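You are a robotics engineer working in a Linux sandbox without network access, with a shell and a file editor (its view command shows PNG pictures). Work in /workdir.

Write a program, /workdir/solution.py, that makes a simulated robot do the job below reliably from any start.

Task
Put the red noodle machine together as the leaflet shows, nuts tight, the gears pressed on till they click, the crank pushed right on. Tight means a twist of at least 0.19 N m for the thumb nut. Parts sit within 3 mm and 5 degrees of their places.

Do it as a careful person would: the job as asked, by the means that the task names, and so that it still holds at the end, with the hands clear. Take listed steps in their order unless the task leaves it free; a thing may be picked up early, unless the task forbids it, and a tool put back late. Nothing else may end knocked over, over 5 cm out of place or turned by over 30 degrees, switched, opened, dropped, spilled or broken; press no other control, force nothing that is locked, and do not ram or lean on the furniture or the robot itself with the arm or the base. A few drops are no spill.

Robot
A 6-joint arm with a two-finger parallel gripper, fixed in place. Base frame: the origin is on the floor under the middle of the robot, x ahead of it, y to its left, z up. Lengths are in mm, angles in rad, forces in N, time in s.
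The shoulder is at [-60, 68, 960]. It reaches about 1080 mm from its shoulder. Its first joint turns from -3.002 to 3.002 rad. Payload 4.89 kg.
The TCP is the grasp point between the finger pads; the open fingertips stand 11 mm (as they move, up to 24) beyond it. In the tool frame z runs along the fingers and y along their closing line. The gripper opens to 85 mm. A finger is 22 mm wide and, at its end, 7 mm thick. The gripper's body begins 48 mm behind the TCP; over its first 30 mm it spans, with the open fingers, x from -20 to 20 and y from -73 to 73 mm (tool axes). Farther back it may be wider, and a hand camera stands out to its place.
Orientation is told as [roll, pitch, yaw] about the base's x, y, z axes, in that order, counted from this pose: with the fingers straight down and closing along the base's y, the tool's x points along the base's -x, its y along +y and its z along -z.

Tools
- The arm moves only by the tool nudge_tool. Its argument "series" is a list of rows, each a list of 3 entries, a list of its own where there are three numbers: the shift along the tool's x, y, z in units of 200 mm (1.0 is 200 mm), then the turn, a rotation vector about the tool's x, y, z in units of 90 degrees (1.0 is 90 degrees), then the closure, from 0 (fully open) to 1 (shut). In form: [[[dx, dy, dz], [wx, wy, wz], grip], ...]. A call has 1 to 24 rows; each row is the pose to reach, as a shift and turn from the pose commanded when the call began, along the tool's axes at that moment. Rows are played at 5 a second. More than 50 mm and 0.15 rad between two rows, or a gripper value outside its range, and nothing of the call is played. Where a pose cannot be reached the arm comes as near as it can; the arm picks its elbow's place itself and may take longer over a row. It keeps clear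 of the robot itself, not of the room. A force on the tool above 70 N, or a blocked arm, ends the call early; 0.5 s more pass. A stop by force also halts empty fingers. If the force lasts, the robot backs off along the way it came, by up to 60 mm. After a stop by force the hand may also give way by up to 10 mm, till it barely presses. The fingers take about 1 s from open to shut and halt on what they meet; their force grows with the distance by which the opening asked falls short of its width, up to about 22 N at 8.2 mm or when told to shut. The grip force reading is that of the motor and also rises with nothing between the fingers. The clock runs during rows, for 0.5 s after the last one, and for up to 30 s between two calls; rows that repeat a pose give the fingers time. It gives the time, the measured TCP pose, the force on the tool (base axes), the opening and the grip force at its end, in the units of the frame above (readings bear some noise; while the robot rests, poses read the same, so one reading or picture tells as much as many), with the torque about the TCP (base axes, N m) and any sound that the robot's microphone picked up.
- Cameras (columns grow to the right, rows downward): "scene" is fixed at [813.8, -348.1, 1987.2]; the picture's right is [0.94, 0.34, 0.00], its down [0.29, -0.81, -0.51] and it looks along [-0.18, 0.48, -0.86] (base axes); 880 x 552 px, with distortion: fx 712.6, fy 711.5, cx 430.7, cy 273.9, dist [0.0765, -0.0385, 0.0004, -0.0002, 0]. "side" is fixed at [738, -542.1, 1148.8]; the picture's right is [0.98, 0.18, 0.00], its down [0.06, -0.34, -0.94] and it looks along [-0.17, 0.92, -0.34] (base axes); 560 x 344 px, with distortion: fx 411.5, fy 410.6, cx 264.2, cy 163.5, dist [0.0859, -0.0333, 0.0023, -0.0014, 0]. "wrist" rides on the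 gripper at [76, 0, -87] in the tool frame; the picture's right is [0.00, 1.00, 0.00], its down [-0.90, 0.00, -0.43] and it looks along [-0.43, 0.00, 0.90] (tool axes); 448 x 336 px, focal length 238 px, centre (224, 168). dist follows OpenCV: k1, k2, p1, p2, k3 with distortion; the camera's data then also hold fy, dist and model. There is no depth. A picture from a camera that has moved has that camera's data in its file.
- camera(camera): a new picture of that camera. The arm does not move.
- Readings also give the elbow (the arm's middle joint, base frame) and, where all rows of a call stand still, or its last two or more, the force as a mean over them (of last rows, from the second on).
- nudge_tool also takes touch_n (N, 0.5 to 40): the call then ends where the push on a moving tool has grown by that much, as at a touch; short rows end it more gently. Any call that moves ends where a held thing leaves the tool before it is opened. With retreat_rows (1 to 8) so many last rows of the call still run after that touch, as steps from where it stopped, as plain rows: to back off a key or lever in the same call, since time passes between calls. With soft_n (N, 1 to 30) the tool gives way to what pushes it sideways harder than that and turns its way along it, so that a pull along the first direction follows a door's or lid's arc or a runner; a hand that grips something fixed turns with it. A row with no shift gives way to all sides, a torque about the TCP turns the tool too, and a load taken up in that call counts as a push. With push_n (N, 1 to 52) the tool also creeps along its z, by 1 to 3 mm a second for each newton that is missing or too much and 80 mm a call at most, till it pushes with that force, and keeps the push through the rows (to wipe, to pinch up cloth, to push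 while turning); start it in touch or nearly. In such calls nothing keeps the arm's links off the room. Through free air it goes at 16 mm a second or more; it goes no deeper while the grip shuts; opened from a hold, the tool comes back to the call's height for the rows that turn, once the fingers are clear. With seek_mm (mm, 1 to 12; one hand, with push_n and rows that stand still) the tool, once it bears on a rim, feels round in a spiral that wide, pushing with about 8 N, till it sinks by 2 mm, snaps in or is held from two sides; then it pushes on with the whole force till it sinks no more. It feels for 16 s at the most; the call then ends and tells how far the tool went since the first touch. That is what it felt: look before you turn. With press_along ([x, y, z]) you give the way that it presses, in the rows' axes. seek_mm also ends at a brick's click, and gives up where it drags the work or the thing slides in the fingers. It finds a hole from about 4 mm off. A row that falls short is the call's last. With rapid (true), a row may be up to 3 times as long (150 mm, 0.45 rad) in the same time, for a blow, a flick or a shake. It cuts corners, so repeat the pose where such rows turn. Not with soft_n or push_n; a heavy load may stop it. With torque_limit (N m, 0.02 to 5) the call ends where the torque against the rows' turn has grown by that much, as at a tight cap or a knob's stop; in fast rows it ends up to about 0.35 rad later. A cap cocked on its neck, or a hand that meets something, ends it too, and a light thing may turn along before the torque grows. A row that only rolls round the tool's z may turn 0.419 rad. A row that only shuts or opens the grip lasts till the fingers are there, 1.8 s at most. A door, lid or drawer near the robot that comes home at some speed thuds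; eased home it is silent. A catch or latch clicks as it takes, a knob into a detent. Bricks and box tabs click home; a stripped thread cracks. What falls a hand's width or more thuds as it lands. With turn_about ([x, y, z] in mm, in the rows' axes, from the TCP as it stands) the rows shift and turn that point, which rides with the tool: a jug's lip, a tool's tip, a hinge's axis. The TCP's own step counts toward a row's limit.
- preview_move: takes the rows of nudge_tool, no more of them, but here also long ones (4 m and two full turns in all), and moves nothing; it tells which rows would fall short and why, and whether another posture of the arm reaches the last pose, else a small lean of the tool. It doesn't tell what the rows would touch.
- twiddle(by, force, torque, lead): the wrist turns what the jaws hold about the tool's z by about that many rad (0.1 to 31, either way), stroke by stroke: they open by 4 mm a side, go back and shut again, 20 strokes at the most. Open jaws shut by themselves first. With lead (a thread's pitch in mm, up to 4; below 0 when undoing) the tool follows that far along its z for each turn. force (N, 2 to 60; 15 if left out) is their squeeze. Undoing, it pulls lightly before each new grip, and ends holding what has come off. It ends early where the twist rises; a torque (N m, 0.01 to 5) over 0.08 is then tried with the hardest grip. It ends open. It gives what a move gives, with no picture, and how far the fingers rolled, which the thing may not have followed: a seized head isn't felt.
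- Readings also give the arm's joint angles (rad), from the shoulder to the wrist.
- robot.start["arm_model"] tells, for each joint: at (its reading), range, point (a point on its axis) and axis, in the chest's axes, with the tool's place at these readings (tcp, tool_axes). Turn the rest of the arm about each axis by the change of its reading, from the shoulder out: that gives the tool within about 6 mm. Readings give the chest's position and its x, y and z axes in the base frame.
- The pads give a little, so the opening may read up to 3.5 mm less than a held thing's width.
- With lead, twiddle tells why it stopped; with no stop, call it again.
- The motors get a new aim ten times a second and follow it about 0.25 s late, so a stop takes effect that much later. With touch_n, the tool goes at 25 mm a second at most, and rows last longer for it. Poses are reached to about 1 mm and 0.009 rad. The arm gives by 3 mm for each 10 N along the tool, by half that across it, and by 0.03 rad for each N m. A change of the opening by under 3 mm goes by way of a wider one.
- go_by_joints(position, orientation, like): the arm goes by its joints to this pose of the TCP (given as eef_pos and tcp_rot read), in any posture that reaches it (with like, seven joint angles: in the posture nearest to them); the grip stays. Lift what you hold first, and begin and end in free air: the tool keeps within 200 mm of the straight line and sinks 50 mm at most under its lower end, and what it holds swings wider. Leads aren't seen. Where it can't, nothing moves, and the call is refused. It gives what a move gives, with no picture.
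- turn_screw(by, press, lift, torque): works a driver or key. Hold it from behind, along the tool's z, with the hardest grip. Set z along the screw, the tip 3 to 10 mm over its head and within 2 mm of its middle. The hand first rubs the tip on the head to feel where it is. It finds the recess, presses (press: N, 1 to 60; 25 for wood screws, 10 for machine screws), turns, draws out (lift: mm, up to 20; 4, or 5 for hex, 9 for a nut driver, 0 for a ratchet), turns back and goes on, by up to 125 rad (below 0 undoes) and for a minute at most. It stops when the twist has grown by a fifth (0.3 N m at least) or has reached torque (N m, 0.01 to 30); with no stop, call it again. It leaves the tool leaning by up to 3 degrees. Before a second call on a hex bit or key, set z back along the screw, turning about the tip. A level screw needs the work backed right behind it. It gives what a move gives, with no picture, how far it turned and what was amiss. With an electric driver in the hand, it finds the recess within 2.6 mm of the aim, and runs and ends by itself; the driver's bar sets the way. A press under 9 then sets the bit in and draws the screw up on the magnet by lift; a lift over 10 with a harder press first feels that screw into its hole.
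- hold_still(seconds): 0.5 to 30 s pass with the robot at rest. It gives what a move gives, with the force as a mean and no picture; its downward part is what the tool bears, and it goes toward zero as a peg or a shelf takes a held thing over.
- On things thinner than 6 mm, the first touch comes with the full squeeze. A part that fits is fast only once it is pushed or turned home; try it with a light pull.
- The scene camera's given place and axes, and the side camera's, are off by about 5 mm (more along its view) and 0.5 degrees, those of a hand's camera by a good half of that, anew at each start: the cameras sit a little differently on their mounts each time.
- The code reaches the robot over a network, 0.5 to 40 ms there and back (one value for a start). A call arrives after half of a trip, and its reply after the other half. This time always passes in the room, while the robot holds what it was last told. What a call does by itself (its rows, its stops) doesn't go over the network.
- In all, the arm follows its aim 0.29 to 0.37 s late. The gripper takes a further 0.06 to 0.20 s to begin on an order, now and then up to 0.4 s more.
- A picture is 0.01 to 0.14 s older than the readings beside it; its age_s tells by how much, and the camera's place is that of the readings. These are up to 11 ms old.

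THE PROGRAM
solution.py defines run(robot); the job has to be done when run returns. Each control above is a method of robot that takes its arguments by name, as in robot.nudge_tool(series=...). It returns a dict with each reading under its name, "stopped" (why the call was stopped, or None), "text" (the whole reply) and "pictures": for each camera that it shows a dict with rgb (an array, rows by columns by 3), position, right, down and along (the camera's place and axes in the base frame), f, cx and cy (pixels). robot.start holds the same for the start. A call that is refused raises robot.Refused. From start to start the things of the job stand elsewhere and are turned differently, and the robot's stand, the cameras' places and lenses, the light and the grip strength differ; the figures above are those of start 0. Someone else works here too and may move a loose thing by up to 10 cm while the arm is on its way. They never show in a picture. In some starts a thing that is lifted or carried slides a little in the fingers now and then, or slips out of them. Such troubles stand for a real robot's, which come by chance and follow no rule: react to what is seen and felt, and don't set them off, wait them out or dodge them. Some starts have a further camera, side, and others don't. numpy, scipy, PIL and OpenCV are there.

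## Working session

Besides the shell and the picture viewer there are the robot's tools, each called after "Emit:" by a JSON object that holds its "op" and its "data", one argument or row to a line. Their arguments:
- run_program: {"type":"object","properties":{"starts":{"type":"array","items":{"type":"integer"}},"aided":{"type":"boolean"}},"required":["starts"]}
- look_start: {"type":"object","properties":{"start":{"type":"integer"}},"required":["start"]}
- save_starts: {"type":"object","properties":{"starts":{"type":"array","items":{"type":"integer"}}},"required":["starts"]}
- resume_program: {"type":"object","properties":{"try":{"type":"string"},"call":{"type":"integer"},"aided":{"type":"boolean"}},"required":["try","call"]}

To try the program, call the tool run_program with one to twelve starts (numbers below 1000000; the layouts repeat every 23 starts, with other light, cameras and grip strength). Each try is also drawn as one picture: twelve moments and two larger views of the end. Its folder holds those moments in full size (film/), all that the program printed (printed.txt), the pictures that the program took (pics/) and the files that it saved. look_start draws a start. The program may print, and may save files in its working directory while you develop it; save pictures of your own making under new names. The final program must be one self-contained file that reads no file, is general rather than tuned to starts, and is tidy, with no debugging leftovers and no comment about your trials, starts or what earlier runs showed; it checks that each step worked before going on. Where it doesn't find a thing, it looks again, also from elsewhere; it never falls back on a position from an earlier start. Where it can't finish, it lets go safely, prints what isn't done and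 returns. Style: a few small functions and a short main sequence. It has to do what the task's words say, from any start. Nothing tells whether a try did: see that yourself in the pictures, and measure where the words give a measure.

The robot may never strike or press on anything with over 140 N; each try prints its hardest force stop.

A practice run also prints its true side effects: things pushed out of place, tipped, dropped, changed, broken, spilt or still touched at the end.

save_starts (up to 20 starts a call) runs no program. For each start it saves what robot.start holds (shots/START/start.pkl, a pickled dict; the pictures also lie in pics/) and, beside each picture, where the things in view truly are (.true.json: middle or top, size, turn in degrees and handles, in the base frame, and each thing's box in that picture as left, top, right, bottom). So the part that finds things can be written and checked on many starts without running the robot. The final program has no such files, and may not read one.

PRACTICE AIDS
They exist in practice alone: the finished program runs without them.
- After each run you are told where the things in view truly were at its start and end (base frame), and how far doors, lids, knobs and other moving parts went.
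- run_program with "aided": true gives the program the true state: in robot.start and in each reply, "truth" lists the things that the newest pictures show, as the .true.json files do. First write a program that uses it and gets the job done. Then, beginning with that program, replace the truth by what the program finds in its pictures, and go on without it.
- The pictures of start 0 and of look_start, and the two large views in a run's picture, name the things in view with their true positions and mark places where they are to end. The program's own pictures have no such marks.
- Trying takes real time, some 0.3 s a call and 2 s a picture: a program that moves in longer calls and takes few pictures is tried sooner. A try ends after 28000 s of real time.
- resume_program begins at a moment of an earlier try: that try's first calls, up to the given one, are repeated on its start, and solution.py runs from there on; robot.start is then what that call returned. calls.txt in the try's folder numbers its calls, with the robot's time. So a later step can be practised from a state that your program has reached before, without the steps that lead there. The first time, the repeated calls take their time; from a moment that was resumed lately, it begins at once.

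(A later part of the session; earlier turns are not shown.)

```bash
cd /workdir && ls && wc -l src/*.py dev/*.py
```

```text
D.pkl
K0.pkl
K1.pkl
K15.pkl
K17.pkl
K2.pkl
K20.pkl
K22.pkl
K7.pkl
K9.pkl
R.pkl
ba.py
build.py
core.py
dev
ed.py
ev.py
explore.py
frame19.pkl
full.txt
geo.py
lb.py
lib0.py
log.txt
mk.py
models.py
mont.py
n14.pkl
o1.txt
o2.txt
pics
r9.sh
rect.py
runs
shots
solution.py
src
src_old1
src_old2
start0
sv.py
t1.py
t10.py
t11.py
t12.py
t13.py
t14.py
t15.py
t16.py
t17.py
t18.py
t19.py
t2.py
t20.py
t21.py
t22.py
t23.py
t24.py
t25.py
t26.py
t3.py
t4.py
t5.py
t6.py
t7.py
t8.py
t9.py
tb.py
v
views.pkl
vis.py
z.py
  171 src/a_geom.py
   58 src/b_parts.py
  151 src/c_arm.py
   56 src/d_handling.py
  252 src/e_vision.py
  172 src/f_bench.py
  101 src/g_plan.py
  272 src/h_job.py
    2 dev/cfg.py
   45 dev/h.py
   35 dev/survey.py
   12 dev/x1.py
   22 dev/x2.py
    9 dev/x3.py
 1358 total
```

```bash
cd /workdir && cat src/h_job.py
```

```text
# ---------------------------------------------------------------- taking parts and putting them in

ASIDES = ((0, 0), (1.3, 0), (-1.3, 0), (0, 1.2), (0, -1.2), (2.6, 0), (-2.6, 0))
PUSHED_ON = {GEAR: 16.1, CRANK: 24.4}        # how far the face to push on is from the part's origin


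class Fitter(Planner):
    """Takes the parts from the table and puts them into the frame."""
    grasp = source = None                    # how the held part was gripped, and the tool's pose where it came free

    @property
    def pads(self):
        """The middle of the grip, in the tool's frame."""
        return pose(z=tip_reach(self.grasp.width) - 5)

    # ------------------------------------------------------------ picking up and setting down

    def choose_grasp(self, part, goal):
        self.grasp = self.plan_grasp(part, goal)
        if not self.grasp:
            raise Trouble(f'the {part.shape.name} cannot be gripped as it lies')
        return part.T @ self.grasp.hold

    def take(self, part, goal):
        """Looks at a part from close by, grips it and lifts it out."""
        arm, tool = self.arm, self.choose_grasp(part, goal)
        views = [self.look_from(tool @ pose(-50, 30, -110)), self.look_from(tool @ pose(z=-55))]
        self.confirm(part, views)
        tool = self.choose_grasp(part, goal)
        print('  take', part.shape.name, 'tilt %.0f cost %.2f' % (np.degrees(tilt_of(tool)), self.grasp.cost), self.grasp[2:])  # DEV
        arm.open_to(self.grasp.opening)
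        self.approach(tool @ pose(z=-45))
        for back in (20, 0):
            if arm.line(tool @ pose(z=-back), step=5, touch_n=6):
                self.balked.append(tool)
                raise Trouble(f'the fingers met something at the {part.shape.name}')
        self.confirm(part, views + [self.look()])
        self.grip(part)
        self.source, lifted = leaving(part, arm.T)
        arm.play(arm.route(arm.T, self.source, 5) + arm.route(self.source, lifted, 7))
        self.check_held(self.look())

    def grip(self, part):
        """Shuts the fingers on a part, which centres it between them."""
        arm, width = self.arm, self.grasp.width
        arm.open_to(0)
        if not width - 4.5 < arm.width < width + 2:
            raise Trouble(f'the fingers did not close on the {part.shape.name}')
        self.loose.remove(part)
        self.held, arm.least_width = part.carried(inv(arm.T)), max(1.5, width - 7)
        self.held.T[1, 3] -= (self.held.T @ self.grasp.hold @ self.pads)[1, 3]

    def check_held(self, view):
        """Measures the part in the fingers; it is taken to have slid only where that fits clearly better."""
        part, pads = self.held.carried(self.arm.T), self.arm.T @ self.pads
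        slides = [pose(x, 0, z, ry=pitch) for x in (-4, -2, 0, 2, 4) for z in (0, 3) for pitch in (-.06, 0, .06)]
        tries = [fit(part.carried(pads @ slide @ inv(pads)), [view], (1, .2, .5, .005, .02, .005), reaches=(4, 2.5, 1.5), pivot=pads) for slide in slides]
        best, same = max(tries, key=lambda t: t.evidence), fit(part, [view], (.1, .2, .1, .005, .002, .005), reaches=(2, 1.5, 1.5), pivot=pads)
        print(f'   #{CALLS[0]} held', d6(inv(pads) @ same.T @ inv(part.T) @ pads).round(1), '%.0f' % same.evidence, d6(inv(pads) @ best.T @ inv(part.T) @ pads).round(1), '%.0f w%.1f' % (best.evidence, self.arm.width))  # DEV
        if best.evidence > same.evidence + 20 and part.shape is not WIPER:
            same = best
        self.held = same.carried(inv(self.arm.T))

    def push(self, way, force):
        """Pushes along a way until the tool goes no further."""
        for _ in range(6):
            before = self.arm.T
            self.arm.press(way, force)
            if (self.arm.T - before)[:3, 3] @ way < .7:
                break

    def release(self):
        self.arm.open_to(self.grasp.width + 5)
        self.held = None
        self.withdraw()

    def withdraw(self):
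        back = self.arm.T @ pose(z=-32)
        self.arm.play(self.arm.route(self.arm.T, back, 8) + self.arm.route(back, self.arm.within_reach(shifted(back, UP * 20)), 10))

    def choose_placing(self, goal):
        """Where the held part is to go; the grasp as planned counts if the grasp as measured leaves too little room."""
        placing = self.placing(inv(self.held.T), self.grasp.width, goal) or self.placing(self.grasp.hold, self.grasp.width, goal)
        if not placing:
            raise Trouble(f'the hand has no room to let go of the {self.held.shape.name}')
        return placing

    def set_down(self, T, rests_at):
        """Lowers the held part to a pose until it stands, and lets go."""
        self.travel(shifted(T, UP * 35) @ inv(self.held.T))
        self.check_held(self.look())
        self.arm.line(shifted(T, UP * 2) @ inv(self.held.T), step=3, touch_n=4)
        self.push(-UP, 3)
        part = Thing(self.held.shape, rests_at)
        self.release()
        self.loose.append(part)

    def fetch(self, shape, seat):
        """Takes the handiest part of a shape; first moves it, or what is in its way, if it could not go to its seat else."""
        for _ in range(3):
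            goal = self.seat_goal(shape, seat)
            plans = [(self.plan_grasp(part, goal), part) for part in self.locate(shape)]
            grasp, part = min(plans, key=lambda plan: plan[0].cost if plan[0] else np.inf)
            if grasp:
                return self.take(part, goal)
            mover, spot = self.plan_move(part, goal, self.table_maps(self.sweep()))
            print('  MOVE', mover.shape.name, d6(mover.T).round(), d6(spot.poses[0]).round())  # DEV
            self.take(mover, spot)
            self.set_down(self.choose_placing(spot)[0], spot.poses[0])
        raise Trouble(f'the {shape.name} could not be taken')

    # ------------------------------------------------------------ putting in

    def tool_for(self, seat, back=0.):
        """Where the tool must be for the held part to stand that far before its seat."""
        return self.frame.T @ shifted(seat, np.multiply(HANDLING[self.held.shape].way, back)) @ inv(self.held.T)

    def stand_off(self, seat):
        """How far the held part is from its seat."""
        return (inv(self.frame.T) @ self.arm.T @ self.held.T - seat)[:3, 3] @ HANDLING[self.held.shape].way

    def bring(self, seat, back):
        """Carries the held part to a distance before its seat, and looks at it and at the frame there."""
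        self.travel(self.tool_for(seat, back))
        view = self.look()
        self.check_held(view)
        if self.follow_frame(view):
            self.travel(self.tool_for(seat, back))

    def enter_askew(self, seat):
        """A wiper is hardly shorter than the gap between the walls, so it goes down askew and is turned straight there."""
        for turn in (.3, -.3):
            askew = seat @ pose(rz=turn)
            if self.arm.reaches(self.tool_for(askew, 26), self.tool_for(askew, 80)):
                break
        self.bring(askew, 80)
        if self.arm.line(self.tool_for(askew, 29), step=5, touch_n=4):
            raise Trouble('the wiper did not go between the walls')
        self.arm.play([self.tool_for(seat @ pose(rz=turn * k), 29) for k in (.7, .4, .25, .15, .07, 0)])

    def insert(self, seat):
        """Brings the held part into its seat; where it lands on a rim, it is drawn back and tried a little to one side."""
        arm, shape, how = self.arm, self.held.shape, HANDLING[self.held.shape]
        goal = self.seat_goal(shape, seat)
        twin, short = self.choose_placing(goal)
        seat, arm.heard = inv(self.frame.T) @ twin, ''
        if shape is WIPER:
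            self.enter_askew(seat)
        else:
            self.bring(seat, goal.lead)
            arm.line(self.tool_for(seat, how.entry + 10), step=5, touch_n=4)
        for a, b in ASIDES:
            self.check_held(self.look())
            aim, inward = shifted(seat, (a, b, 0) if how.way[2] else (0, a, b)), -self.frame.T[:3, :3] @ how.way
            for back in (6, 3):
                arm.line(self.tool_for(aim, how.entry + back), step=3)
            arm.line(self.tool_for(aim, short - 1), step=2, touch_n=5)
            print('  at', shape.name, off(self, seat), 'tilt %.0f' % np.degrees(tilt_of(arm.T)), 'short', short)  # DEV
            if self.stand_off(seat) > short + 1 or not short:
                self.push(inward, 8)
            print('  pushed', off(self, seat), arm.reply['force'], arm.reply['ft_torque'])  # DEV
            if self.stand_off(seat) < short + 4.5:
                return
            arm.line(shifted(arm.T, -inward * (how.entry + 8 - self.stand_off(seat))), step=4)
        raise Trouble(f'the {shape.name} did not go in')

    def tighten(self, seat):
        """Turns the nut down its stud, from straight above, until the twist says that it is tight."""
        arm, stud = self.arm, (self.frame.T @ seat)[:3, 3]
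        tool = tool_at(stud + UP * (6.5 + tip_reach(26)), np.arctan2(stud[1], stud[0]))
        arm.open_to(38)
        self.approach(shifted(tool, UP * 35))
        for _ in range(6):
            tool = tool_at(tool[:3, 3], lean_and_yaw(arm.T)[1])
            if arm.line(tool, step=4, touch_n=6):
                break
            text = arm.note(self.robot.twiddle(by=31, force=15, torque=.26, lead=1.))['text']
            print('  twiddled', ((arm.T - tool)[:3, 3]).round(1))  # DEV
            if 'rose to the torque' in text:
                arm.line(shifted(arm.T, UP * 45), step=12)
                return
            if arm.width < 34:
                arm.open_to(38)
        raise Trouble('the thumb nut did not get tight')

    def press_home(self, shape, seat):
        """Pushes a gear along its shaft till it clicks, or the crank to its stop, with the shut fingertips."""
        arm, outward = self.arm, self.frame.T[:3, :3] @ HANDLING[shape].way
        home = moved(self.frame.T @ seat, (PUSHED_ON[shape], 0, 0)) + outward * 11 + UP * (tip_reach(0) - 6)
        tools = [tool_at(home, yaw_of(self.frame.T) + turn) for turn in (0, np.pi)]
        tool = min(tools, key=lambda T: norm(turn_of(inv(T) @ arm.T)) + 9 * (not arm.reaches(T, shifted(T, UP * 50 + outward * 20))))
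        arm.open_to(0)
        self.approach(shifted(tool, UP * 45 + outward * 20))
        arm.line(shifted(tool, outward * 20), step=5, touch_n=5)
        arm.line(shifted(tool, -outward * 2), step=2, touch_n=4)
        for force in (4, 8, 14, 18):
            arm.press(-outward, force, rows=10)
            print('  home', force, ((arm.T - tool)[:3, 3] @ self.frame.T[:3, :3]).round(1), (arm.reply['force'] @ self.frame.T[:3, :3]).round(1), arm.heard)  # DEV
            if 'snap' in arm.heard:
                break
        left = (arm.T - tool)[:3, 3] @ outward
        arm.line(shifted(arm.T, outward * 10), step=4)
        arm.line(shifted(arm.T, UP * 50), step=12)
        if left > 2.5 if shape is CRANK else 'snap' not in arm.heard:
            raise Trouble(f'the {shape.name} did not go home')

    def is_seated(self, shape, seat):
        """Whether the part is seen in its seat, from where the hand is or else from several sides."""
        def seen(views, twins):
            parts = [Thing(shape, self.frame.T @ seat @ twin) for twin in twins]
            fits = [(fit(part, views, (1.5, 1.5, 1.5, .02, .02, .02), self.around()), part) for part in parts]
            best, part = max(fits, key=lambda pair: pair[0].evidence)
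            print('  inspect', len(views), ((best.centre - part.centre) @ self.frame.T[:3, :3]).round(1), '%.2f' % best.support)  # DEV
            return best.support > .3 and norm(best.centre - part.centre) < 3
        if seen([self.look()], ONLY):
            return True
        views = self.look_round((self.frame.T @ seat)[:3, 3], SEAT_BEARINGS)
        self.follow_frame(views[-1])
        return seen(views, ROUND if shape is CRANK else ONLY)

    # ------------------------------------------------------------ a whole step

    def back_off(self):
        """After trouble: gives up what has slipped away, and takes the hand out of the work."""
        arm = self.arm
        if self.held and not arm.least_width:
            self.held, self.last_seen = None, arm.T[:3, 3]
        if self.held:
            arm.line(shifted(arm.T, UP * 40), step=5, touch_n=15)
        else:
            arm.open_to(arm.width + 8)
            self.withdraw()

    def mount_part(self, shape, seat):
        """One step of the leaflet, tried again where it goes wrong."""
        inserted, self.slacks = False, SLACKS[:-1]
        for _ in range(6):
            try:
                if self.held and self.held.shape is not shape:
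                    self.put_back()
                if not inserted:
                    if not self.held:
                        self.fetch(shape, seat)
                        mark(self, f'{len(self.fitted)}h')  # DEV
                    self.insert(seat)
                    self.release()
                    inserted = True
                if shape is NUT:
                    self.tighten(seat)
                if shape in PUSHED_ON:
                    self.press_home(shape, seat)
                if self.is_seated(shape, seat):
                    self.fitted.append(Thing(shape, seat))
                    return
                inserted, self.last_seen = False, self.frame.centre
                raise Trouble(f'the {shape.name} is not in its seat')
            except Trouble as trouble:
                print(f'{trouble}; trying again')
                self.back_off()
        raise Trouble(f'the {shape.name} could not be put in')

    def put_back(self):
        """Sets the held part down where it came from."""
        self.set_down(*[self.source @ self.held.T] * 2)

    def stand_clear(self):
        """Lets go safely of what is still held, and lifts the hand away."""
        if self.held:
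            self.put_back()
        self.arm.line(self.arm.within_reach(shifted(self.arm.T, UP * 120)), step=20, touch_n=15)
```

```bash
cd /workdir && cat src/d_handling.py src/b_parts.py
```

```text
# ---------------------------------------------------------------- how each part lies, is held and goes in

# holds: the tool's poses in the part's frame.  width: the part's width between the pads.  cost: how awkward that is.
Grip = namedtuple('Grip', 'cost holds width')

# rests: how the part may lie.  twins: turns of its seat that serve as well.  way: the side of the frame that it comes from.
# entry: how far from its seat it first meets the machine.  shorts: how far from its seat the fingers may leave it.
Handling = namedtuple('Handling', 'rests grips twins way entry shorts')


def spins(axis, step):
    return [pose(**{axis: a}) for a in rad(np.arange(0, 360, step))]


ENDS, ROUND, ONLY, ALONG = spins('rz', 180), spins('rx', 10), [pose()], (0, 15, -15, 30, -30)


def grips(at, width, bite, offsets=(0,), turns=ONLY, pitches=range(-40, 41, 10), cost=0):
    """Ways to pinch a part along the y of a place on it, with the fingertips reaching beyond that place by bite."""
    tool = DOWN @ pose(z=bite - tip_reach(width))
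    return [Grip(cost + abs(pitch) + abs(offset) / 100, [at @ turn @ pose(offset, ry=pitch) @ end @ tool for turn in turns], width)
            for offset, pitch, end in itertools.product(offsets, rad(pitches), ENDS)]


LIP = pose(0, -7.25, 101.5)
ROLLER = Handling([pose(z=24)], grips(pose(), 28.2, 6, ALONG, ROUND), spins('rx', 5), UP, 34, (0, 4, 8, 12, 15))
HANDLING = {
    WIPER: Handling([pose(z=38)], grips(pose(z=-7), 4, 7, ALONG), ENDS, UP, 23, (0,)),
    DRIVE: ROLLER, SMOOTH: ROLLER, RIBBED: ROLLER,
    BAR: Handling([pose(z=27), pose(z=11, rx=np.pi / 2)],
                  grips(pose(z=-4), 14, 4, (0, 14, -14, 52, -52)) + grips(pose(z=-11.5, rx=-np.pi / 2), 23, 1.5, (15, -15, 50, -50))
                  + grips(pose(z=-5, rx=-np.pi / 2), 10, 1.5, (67, -67))
                  + grips(pose(z=13.5, rz=np.pi / 2), 69.2, 3.5, pitches=(82, -82)), ENDS, UP, 24, (0,)),
    NUT: Handling([pose(z=4)], grips(pose(z=11), 25.8, 5, turns=spins('rz', 15)[:12]), spins('rz', 30), UP, 14, (5.5,)),
    GEAR: Handling([pose(z=25)], grips(pose(17), 18, 6, turns=ROUND), ROUND, (-1, 0, 0), 16, (4, 6.5)),
    GUARD: Handling([pose(z=4)], grips(LIP, 20.5, 8, ALONG + (48, -48)) + grips(LIP, 20.5, 3, ALONG, cost=.05)
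                    + [g for m in BOTH for g in grips(LIP @ pose(rx=m * .25), 20.5, 7, ALONG, cost=.4)], ONLY, UP, 17, (6.5, 8)),
    HOPPER: Handling([pose(z=4)], grips(pose(z=38), 47.6, 10, ALONG) + grips(pose(z=40), 46.2, 12, turns=[pose(rx=.243), pose(rx=-.243)], cost=.2),
                     ENDS, UP, 12, (0,)),
    CRANK: Handling([pose(z=14), pose(z=14, rx=np.pi)],
                    grips(pose(7.5), 20, 5, (0, -2.5, -5), ROUND)
                    + grips(pose(22.2, 32.5, rz=np.pi / 2), 4.4, 0, turns=spins('rx', 180), pitches=range(-50, 51, 5), cost=.3),
                    ROUND, (1, 0, 0), 22, (10,)),
}
FREE_STANDING = (BAR, NUT, GUARD, HOPPER, CRANK)
ROCKED = [pose(0, m * 7, -23, rx=-m * .21) @ pose(0, -m * 7, 23) for m in (0, 1, -1)]      # leans from which a bar drops onto its legs

# The leaflet's steps: each part with its seat in the frame.
STEPS = ([(WIPER, pose(0, y, 78.6)) for y in (-47, 47)]
         + [(shape, pose(0, y, AXLE_Z)) for shape, y in zip((DRIVE, SMOOTH, RIBBED, RIBBED), SLOTS)]
         + [(BAR, pose(m * 67, 0, BAR_TOP, rz=np.pi / 2)) for m in BOTH]
         + [(NUT, pose(m * 67, n * 72, BAR_TOP)) for m in BOTH for n in BOTH]
         + [(GEAR, pose(-80.1, y, AXLE_Z, rz=np.pi)) for y in SLOTS]
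         + [(GUARD, pose(-101.7, 0, 14, rz=np.pi / 2)), (HOPPER, pose(0, -32, 115)), (CRANK, pose(80.3, -47, AXLE_Z, rx=-np.pi / 2))])


# ---------------------------------------------------------------- the kit

BOTH = (1, -1)
SLOTS = (-47, -17, 17, 47)          # along the frame's y: drive, smooth, ribbed, ribbed
PEGS = (-67.5, -22.5, 22.5, 67.5)    # where the gears hang in their rack
AXLE_Z, WALL_TOP, BAR_TOP, TRAY_FLOOR = 94, 114, 124, 4


def frame_shape():
    """The origin lies on the table midway between the walls; x points to the crank's side."""
    solids = [box(-121, 89, -89, 89, 0, 13)]
    cuts = [-84] + [y + m * 5.55 for y in SLOTS for m in (-1, 1)] + [84]
    for m in BOTH:
        solids += [box(m * 60, m * 74, -84, 84, 14, 89), rod(2, 2.4, 14, 29, (-110, m * 45))]
        for a, b in zip(cuts[::2], cuts[1::2]):
            top = [(b - 1.8 * (b < 84) - .01, WALL_TOP), (a + 1.8 * (a > -84) + .01, WALL_TOP)]
            solids.append(prism(0, [(a, 89), (b, 89), (b, 111), *top, (a, 111)], m * 60, m * 74))
        for n in BOTH:
            solids.append(rod(2, 2.9, WALL_TOP, 136.2, (m * 67, n * 72)))
            solids += [box(m * 54.2, m * 60, n * 47 + k * 2.5, n * 47 + k * 7.3, 42, 67.8) for k in BOTH]
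    return Shape('frame', solids, colour='red', gap=3)


def roller_shape(name, end):
    """The gear's seat is at -x."""
    return Shape(name, [rod(0, 14.1, -58.4, 58.4), rod(0, 5, -76, -58.4), rod(0, 4, -90.3, -76), rod(0, 5, 58.4, end)])


def gear_shape(name, places, rack=()):
    solids = [rod(0, r, a, b, (y, 0)) for y in places for r, a, b in ((14.8, -4.1, 4.1), (9, 4.1, 16.1))]
    return Shape(name, [*solids, *rack], [rod(0, 4.2, -4.1, 16.1, (y, 0)) for y in places], 'black')


def hopper_shape():
    solids = []
    for m in BOTH:
        solids += [prism(0, [(-13.9, 0), (13.9, 0), (23.8, 40), (-23.8, 40)], m * 55.2, m * 58),
                   prism(0, [(m * 13.9, 0), (m * 23.8, 40), (m * 21.1, 40), (m * 11.2, 0)], -55.2, 55.2),
                   box(m * 58, m * 76.5, -9, 9, 9, 13)]
    return Shape('hopper', solids, [rod(2, 3.8, 9, 13, (m * 67, 0)) for m in BOTH])


FRAME, HOPPER = frame_shape(), hopper_shape()
DRIVE, SMOOTH, RIBBED = roller_shape('drive roller', 100.3), roller_shape('smooth roller', 77.3), roller_shape('ribbed roller', 77.3)
PLATE = box(-9.5, -5, -90, 90, -21, 6.5)
GEAR, GEAR_ROW, GEAR_RACK = gear_shape('gear', [0]), gear_shape('row of gears', PEGS, [PLATE]), Shape('gear rack', [PLATE])
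WIPER = Shape('wiper', [box(-59, 59, -2, 2, -32, 0)], colour='steel')
BAR = Shape('bar', [box(-84, 84, -7, 7, -10, 0)] + [box(x - 4.8, x + 4.8, -6.9, 6.9, -23, -10) for x in SLOTS]
            + [rod(2, 2.6, 0, 10.7, (m * 32, 0)) for m in BOTH], [rod(2, 3.4, -10, 0, (m * 72, 0)) for m in BOTH], 'steel')
NUT = Shape('thumb nut', [rod(2, 12.9, 5, 14.6), rod(2, 8, 0, 5)], [rod(2, 3, 0, 14.6)], 'brass')
GUARD = Shape('guard', [box(-63.8, 63.8, *side) for side in ((3, 17.1, 0, 10), (-.8, 3, 0, 103), (-17.5, -.8, 100, 103))],
              [rod(2, 3.5, 0, 10, (m * 45, 8.3)) for m in BOTH], 'brass')
CRANK = Shape('crank', [rod(0, 10, 0, 20), box(20, 24.4, -9.3, 65.5, -7.3, 7.3), rod(0, 9.9, 25.4, 69, (58, 0))], [rod(0, 5.25, 0, 20)])
TRAY = Shape('tray', [box(-170, 170, -124.5, 124.5, 0, 4)] + [box(-170, 170, m * 120.5, m * 124.5, 4, 12) for m in BOTH]
             + [box(m * 166, m * 170, -120.5, 120.5, 4, 12) for m in BOTH], colour='blue', gap=6)
LEAFLET = Shape('leaflet', [prism(0, [(0, 0), (148, 257), (150, 256), (2, 0)], -210, 210)], gap=8)
```

```bash
cd /workdir && cat src/g_plan.py src/f_bench.py
```

```text
# ---------------------------------------------------------------- choosing grasps and places

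Goal = namedtuple('Goal', 'poses way shorts lead', defaults=(UP, (0,), 35))      # where a part is to go, and from where
Grasp = namedtuple('Grasp', 'cost hold width opening')
SLACKS = ((0, 7, 1.8), (.15, 5, 1.5), (.3, 3.2, 1.2), (.8, 2.3, .3))            # cost, a finger's gap to the part, and to others


def leaving(part, tool):
    """The tool's way out with a part: a gear first comes off its peg."""
    free = shifted(tool, part.T[:3, 0] * 26 * (part.shape is GEAR))
    return free, shifted(free, UP * 35)


class Planner(Bench):
    """Works out where the hand has room and reach."""

    def __init__(self, robot):
        super().__init__(robot)
        self.slacks, self.balked = SLACKS[:-1], []        # balked: tool poses that the fingers could not get to

    def seat_goal(self, shape, seat):
        how = HANDLING[shape]
        return Goal([self.frame.T @ seat @ twin for twin in how.twins], self.frame.T[:3, :3] @ how.way, how.shorts, how.entry + 22)

    def placing(self, hold, width, goal, part=None):
        """The pose of a goal to which the hand can bring a part most nearly upright, and how far short it must stop; or None."""
        poses = [T for T in goal.poses if tilt_of(T @ hold) < max(1, tilt_of(hold) + .1)]
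        for short, T in itertools.product(goal.shorts, sorted(poses, key=lambda T: round(tilt_of(T @ hold), 2))):
            tool = shifted(T @ hold, goal.way * short)
            path = tool, tool @ pose(z=-32), shifted(T @ hold, goal.way * goal.lead)
            if all(self.is_clear(at, width + 4, .8, but=part) for at in path) and self.arm.reaches(*path[::-1]):
                return T, short
        return None

    def fitting_slack(self, part, tool, width):
        """The cost and the opening with which the fingers can go round a part and take it out, or None."""
        free, lifted = leaving(part, tool)
        if self.arm.reaches(tool, tool @ pose(z=-45), lifted):
            for cost, slack, margin in self.slacks:
                if all(self.is_clear(T, width + 2 * slack, margin) for T in (tool, tool @ pose(z=-12), tool @ pose(z=-30))):
                    load = part.carried(inv(tool)) if part.shape is GEAR else None
                    return (cost, width + 2 * slack) if self.is_clear(lifted, width, 1) and self.is_clear(free, width, .3, load, part) else None
        return None

    def pose_cost(self, tool):
        return tilt_of(tool) + sum(.6 for T in self.balked if norm((T - tool)[:3, 3]) < 10 and abs(T[:3, 1] @ tool[:3, 1]) > .9)

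    def plan_grasp(self, part, goal=None):
        """The least awkward grasp that suits both the part's place and a goal, or None."""
        how, best, unsuited = HANDLING[part.shape], None, set()
        options = [(grip.cost + self.pose_cost(part.T @ hold), k, hold) for k, grip in enumerate(how.grips) for hold in grip.holds]
        for cost, k, hold in sorted(options, key=lambda option: option[0]):
            if best and cost > best.cost:
                break
            width = how.grips[k].width
            slack = k not in unsuited and tilt_of(part.T @ hold) < .9 and self.fitting_slack(part, part.T @ hold, width)
            if slack and (not best or cost + slack[0] < best.cost):
                if goal and not self.placing(hold, width, goal, part):
                    unsuited.add(k)
                else:
                    best = Grasp(cost + slack[0], hold, width, slack[1])
        return best

    def free_spots(self, shape, maps):
        """For each way round, the spot on bare table or tray where a part has most room, near the robot and off the machine."""
        room, spots = np.pad(maps.room(), PAD), []
        y, x = np.mgrid[0:maps.size[1]:5, 0:maps.size[0]:5].reshape(2, -1)
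        at = moved(maps.corner, np.c_[x, y, 0 * x] * CELL)
        merit = np.minimum(norm((at - self.frame.centre)[:, :2], axis=1), 260) - abs(norm(at[:, :2], axis=1) - 600) / 2
        for rest, turn in itertools.product(HANDLING[shape].rests, spins('rz', 30)):
            outline = (moved(turn @ rest, some(shape.points, 80))[:, :2] / CELL).round().astype(int) + PAD
            space = room[y[:, None] + outline[:, 1], x[:, None] + outline[:, 0]].min(1)
            score = np.where(space > 8, merit + 6 * np.minimum(space, 35), -np.inf)
            k = score.argmax()
            on_tray = any(t.shape is TRAY and t.distance(at[k:k + 1] + 2 * UP) < 0 for t in self.fixtures)
            if space[k] > 8:
                spots.append((score[k], placed(maps.corner, at[k] - UP * TRAY_FLOOR * (not on_tray)) @ turn @ rest))
        return [Goal([T @ lean for lean in (ROCKED if shape is BAR and T[2, 2] > .9 else ONLY)]) for _, T in sorted(spots, key=lambda spot: -spot[0])]

    def plan_supposing(self, mover, T, part, goal):
        """The grasp for a part that there would be if the mover, which may be that part, stood at T."""
        real, mover.T = mover.T, T
        grasp = self.plan_grasp(part, goal)
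        mover.T = real
        return grasp

    def plan_move(self, part, goal, maps):
        """A thing and a spot for it that bring a part nearer to its goal: the part itself, or what is in its way."""
        def distance(thing):
            return min(norm(thing.centre - part.centre), norm(thing.centre - goal.poses[0][:3, 3]))
        for mover in [t for t in sorted(self.loose, key=distance) if t.shape in FREE_STANDING][:4]:
            helps = mover is part or self.plan_supposing(mover, shifted(mover.T, UP * 2000), part, goal)
            spots = self.free_spots(mover.shape, maps) if helps and self.plan_grasp(mover) else []
            upright = Goal([T for spot in spots if spot.poses[0][2, 2] > .9 for T in spot.poses])
            for then, spot in itertools.product([goal, upright] if mover is part and part.T[2, 2] < .9 else [goal], spots):
                if self.plan_grasp(mover, spot) and self.plan_supposing(mover, spot.poses[0], part, then):
                    return mover, spot
        self.slacks = SLACKS
        raise Trouble(f'there is no good way to grip the {part.shape.name}')


# ---------------------------------------------------------------- the table and what is on it

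TABLE = 740.
HALF_TURN = np.arange(60) * np.pi / 60
FRAME_BEARINGS = ((.3, -.45, 270), (1.2, .3, 290), (2.6, 0, 250), (-.2, .3, 330), (-1.3, 0, 240), (-2.6, 0, 300))
SEAT_BEARINGS = ((0, .3, 220), (1.6, .3, 220), (-1.6, .3, 220), (0, -.4, 220))
SEARCH_BEARINGS = ((0, -.3, 330), (0, .3, 330), (1.5, .3, 300), (-1.5, .3, 300))


class Bench:
    """What the robot knows of its table, and the looks and moves that rest on that."""

    def __init__(self, robot):
        self.robot, self.arm, self.mount = robot, Arm(robot), np.eye(4)
        self.frame = self.patch = self.held = self.last_seen = None      # held: in the tool's frame
        self.fixtures, self.loose, self.fitted = [], [], []       # fitted: in the machine frame's own

    @property
    def table(self):
        return self.patch[2, 3]

    @property
    def machine(self):
        return [self.frame] + [part.carried(self.frame.T) for part in self.fitted] if self.frame else []

    @property
    def things(self):
        return self.machine + self.loose + self.fixtures

    def around(self, thing=None):
        """What may hide a thing or stand in its place."""
        load = [self.held.carried(self.arm.T)] if self.held else []
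        return [t for t in self.things + load if t is not thing and t.shape is not TRAY]

    def is_clear(self, tool, width, margin, load=None, but=None, height=0):
        """Whether the hand, and a load in it, would keep a margin from the things on the table, and a height above it."""
        movers = [Thing(hand_shape(round(width)), tool)] + ([load.carried(tool)] if load else []) + self.arm.wrist_joints(tool)
        return (min(m.bottom for m in movers) > self.table + max(margin, height)
                and all(m.gap(t, margin) >= margin for t in self.things if t is not but for m in movers))

    def travel(self, goal):
        """Goes up, across and down to a pose, as low as the things on the way allow."""
        arm = self.arm
        least = 70 * (norm((goal - arm.T)[:2, 3]) > 120)
        for height in max(arm.T[2, 3], goal[2, 3]) + np.arange(0, 400, 25):
            a, b = (arm.within_reach(shifted(T, UP * (height - T[2, 3]))) for T in (arm.T, goal))
            across = arm.route(a, b)
            if all(self.is_clear(T, arm.width, 18, self.held, height=least) for T in across):
                break
        if arm.play(arm.route(arm.T, a) + across + arm.route(b, goal)):
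            raise Trouble('the arm was stopped on its way')

    def approach(self, goal):
        if norm((goal - self.arm.T)[:3, 3]) < 25 and norm(turn_of(inv(goal) @ self.arm.T)) < .3:
            self.arm.line(goal)
        else:
            self.travel(goal)

    def look(self):
        self.arm.rest()
        return View(self.arm.picture()).on_hand(self.arm.T, self.arm.width, self.mount)

    def look_from(self, tool):
        """A picture from a pose, or from as far above it as the open hand needs."""
        for lift in range(0, 300, 15):
            raised = self.arm.within_reach(shifted(tool, UP * lift))
            if self.is_clear(raised, 85, 10, self.held):
                break
        self.travel(raised)
        if not self.held and self.arm.closure:
            self.arm.open_to(85)
        return self.look()

    def look_round(self, centre, bearings):
        """Pictures of a point from several sides, leans and distances."""
        views, out = [], np.arctan2(centre[1], centre[0])
        for yaw, pitch, distance in bearings:
            tool = pose(rz=out + yaw) @ pose(ry=pitch) @ DOWN
            views.append(self.look_from(placed(tool, centre - moved(tool @ CAMERA, (0, -.12 * distance, distance)))))
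        return views

    def sweep(self, shift=0):
        """Pictures of the whole patch, there and back."""
        stations = [(m * s, y + shift, m) for y, m in ((90, -1), (-150, 1)) for s in np.linspace(-460, 460, 7)]
        return [self.look_from(self.patch @ pose(x, y, 300, rx=-.15) @ pose(rz=np.pi * (m < 0)) @ DOWN) for x, y, m in stations]

    def table_maps(self, views):
        return EdgeMaps(views, self.patch @ pose(0, -50), (660, 400))

    def maps_round(self, point):
        centre = np.r_[point[:2], self.table]
        return EdgeMaps(self.look_round(centre, SEARCH_BEARINGS), placed(self.patch, centre), (170, 170))

    # ------------------------------------------------------------ finding things

    def find_trays(self):
        """Lays the working patch over the two trays that the fixed camera shows; its y points to the robot's side."""
        view = View(self.robot.camera(camera='scene')['pictures']['scene'])
        maps = EdgeMaps([view], pose(650, 0, TABLE), (650, 1200))
        blue = (maps.mean(8, lambda image: has_colour(image, 'blue')) > .02).astype('u1')
        blue = cv2.morphologyEx(cv2.morphologyEx(blue, cv2.MORPH_OPEN, np.ones((3, 3))), cv2.MORPH_CLOSE, np.ones((23, 23)))
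        blobs = []
        for outline in cv2.findContours(blue, cv2.RETR_EXTERNAL, cv2.CHAIN_APPROX_SIMPLE)[0]:
            (middle, (w, h), _), area = cv2.minAreaRect(outline), cv2.contourArea(cv2.convexHull(outline))
            if area * CELL ** 2 > 25000:
                blobs.append((area * (area / (w * h)) ** 3, moved(maps.corner, np.r_[middle, 0] * CELL)))
        if len(blobs) < 2:
            return False
        a, b = sorted((at for _, at in sorted(blobs, key=lambda blob: blob[0])[-2:]), key=lambda at: at[1])
        self.patch = pose(*(a + b) / 2, rz=np.arctan2(*(b - a)[1::-1]))
        return True

    def calibrate(self, views):
        """Fits the frame's place and the hand camera's true seat together."""
        for _ in range(2):
            self.frame = fit(best_way_round(self.frame, views, []), views, (2, 2, 1, .003, .003, .02), reaches=(5, 4, 3, 2, 1.5, 1.5),
                             mount_spread=(2, 2, 3, .005, .005, .005))
        self.mount, self.patch[2, 3] = inv(views[0].nominal) @ views[0].T, self.frame.T[2, 3]

    def survey(self):
        """Finds the frame, the fixtures and the loose parts."""
        if not self.find_trays():
            raise Trouble('the trays were not found')
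        views = self.sweep()
        self.frame, = find(FRAME, [pose()], self.table_maps(views), [], 1, least=.1)
        behind = EdgeMaps(views, self.patch @ pose(0, -280), (400, 150))
        self.fixtures = find(LEAFLET, [pose()], behind, self.machine, 1, np.pi + rad(np.arange(-21, 22, 3)))
        self.calibrate(views + self.look_round(self.frame.centre, FRAME_BEARINGS))
        maps = self.table_maps(views)
        self.fixtures += find(TRAY, [pose()], maps, self.machine, 2, HALF_TURN)
        for row in find(GEAR_ROW, [pose(z=25)], maps, self.around(), 1, HALF_TURN, least=.12):
            self.fixtures.append(Thing(GEAR_RACK, row.T))
            self.loose += [Thing(GEAR, row.T @ pose(y=y)) for y in PEGS]
        self.loose += name_rollers(find(SMOOTH, ROLLER.rests, maps, self.around(), 4), views)
        for shape, count in ((GUARD, 1), (CRANK, 1), (HOPPER, 1), (NUT, 4), (WIPER, 2), (BAR, 2)):
            self.loose += find(shape, HANDLING[shape].rests, maps, self.around(), count)

    def locate(self, shape):
        """The loose parts of a shape; if there is none, it is looked for where one was last, then all over the table."""
        for shift in ([None] if self.last_seen is not None else []) + [0, 50]:
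            if not any(t.shape is shape for t in self.loose):
                maps = self.maps_round(self.last_seen) if shift is None else self.table_maps(self.sweep(shift))
                self.loose += find(shape, HANDLING[shape].rests, maps, self.around(), 1, least=.3)
        parts = [t for t in self.loose if t.shape is shape]
        if not parts:
            raise Trouble(f'no {shape.name} was found')
        return parts

    def confirm(self, part, views):
        """Measures a part anew; one that the last view does not show in its place is given up as missing."""
        seen = settle(part, views, self.around(part), self.table)
        last = fit(seen, views[-1:], (3, 3, .1, .001, .001, .03), self.around(part), reaches=(6, 4, 2, 1.5))
        print('   confirm', part.shape.name, (seen.centre - part.centre).round(1), 'z %.1f' % (seen.T - self.patch)[2, 3], '%.2f %.2f' % (seen.support, last.support), (last.centre - seen.centre).round(1))  # DEV
        if seen.support < .2 or last.support < .17 or norm(last.centre - seen.centre) > 3:
            self.loose.remove(part)
            self.last_seen = part.centre
            raise Trouble(f'the {part.shape.name} is not where it was')
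        part.T = seen.T

    def follow_frame(self, view):
        """Where a view does not show the frame in its place, it is found anew; tells whether the hand went off for that."""
        seen = fit(self.frame, [view], (2, 2, .1, .001, .001, .02), self.around(self.frame))
        print('      frame', d6(inv(self.frame.T) @ seen.T)[[0, 1, 5]].round(1), '%.2f' % seen.support)  # DEV
        if seen.support > .25 and norm(seen.centre - self.frame.centre) < 1.6 and norm(turn_of(inv(self.frame.T) @ seen.T)) < .012:
            return False
        maps = self.maps_round(self.frame.centre)
        tries = [measure(self.frame, maps.views, self.around(self.frame))] + find(FRAME, [pose()], maps, [], 1, least=0)
        self.frame = fit(max(tries, key=lambda t: t.evidence), maps.views, (2, 2, .1, .001, .001, .02), self.around(self.frame))
        print('  FRAME anew', d6(inv(seen.T) @ self.frame.T).round(1), '%.2f' % self.frame.support)  # DEV
        return True
```

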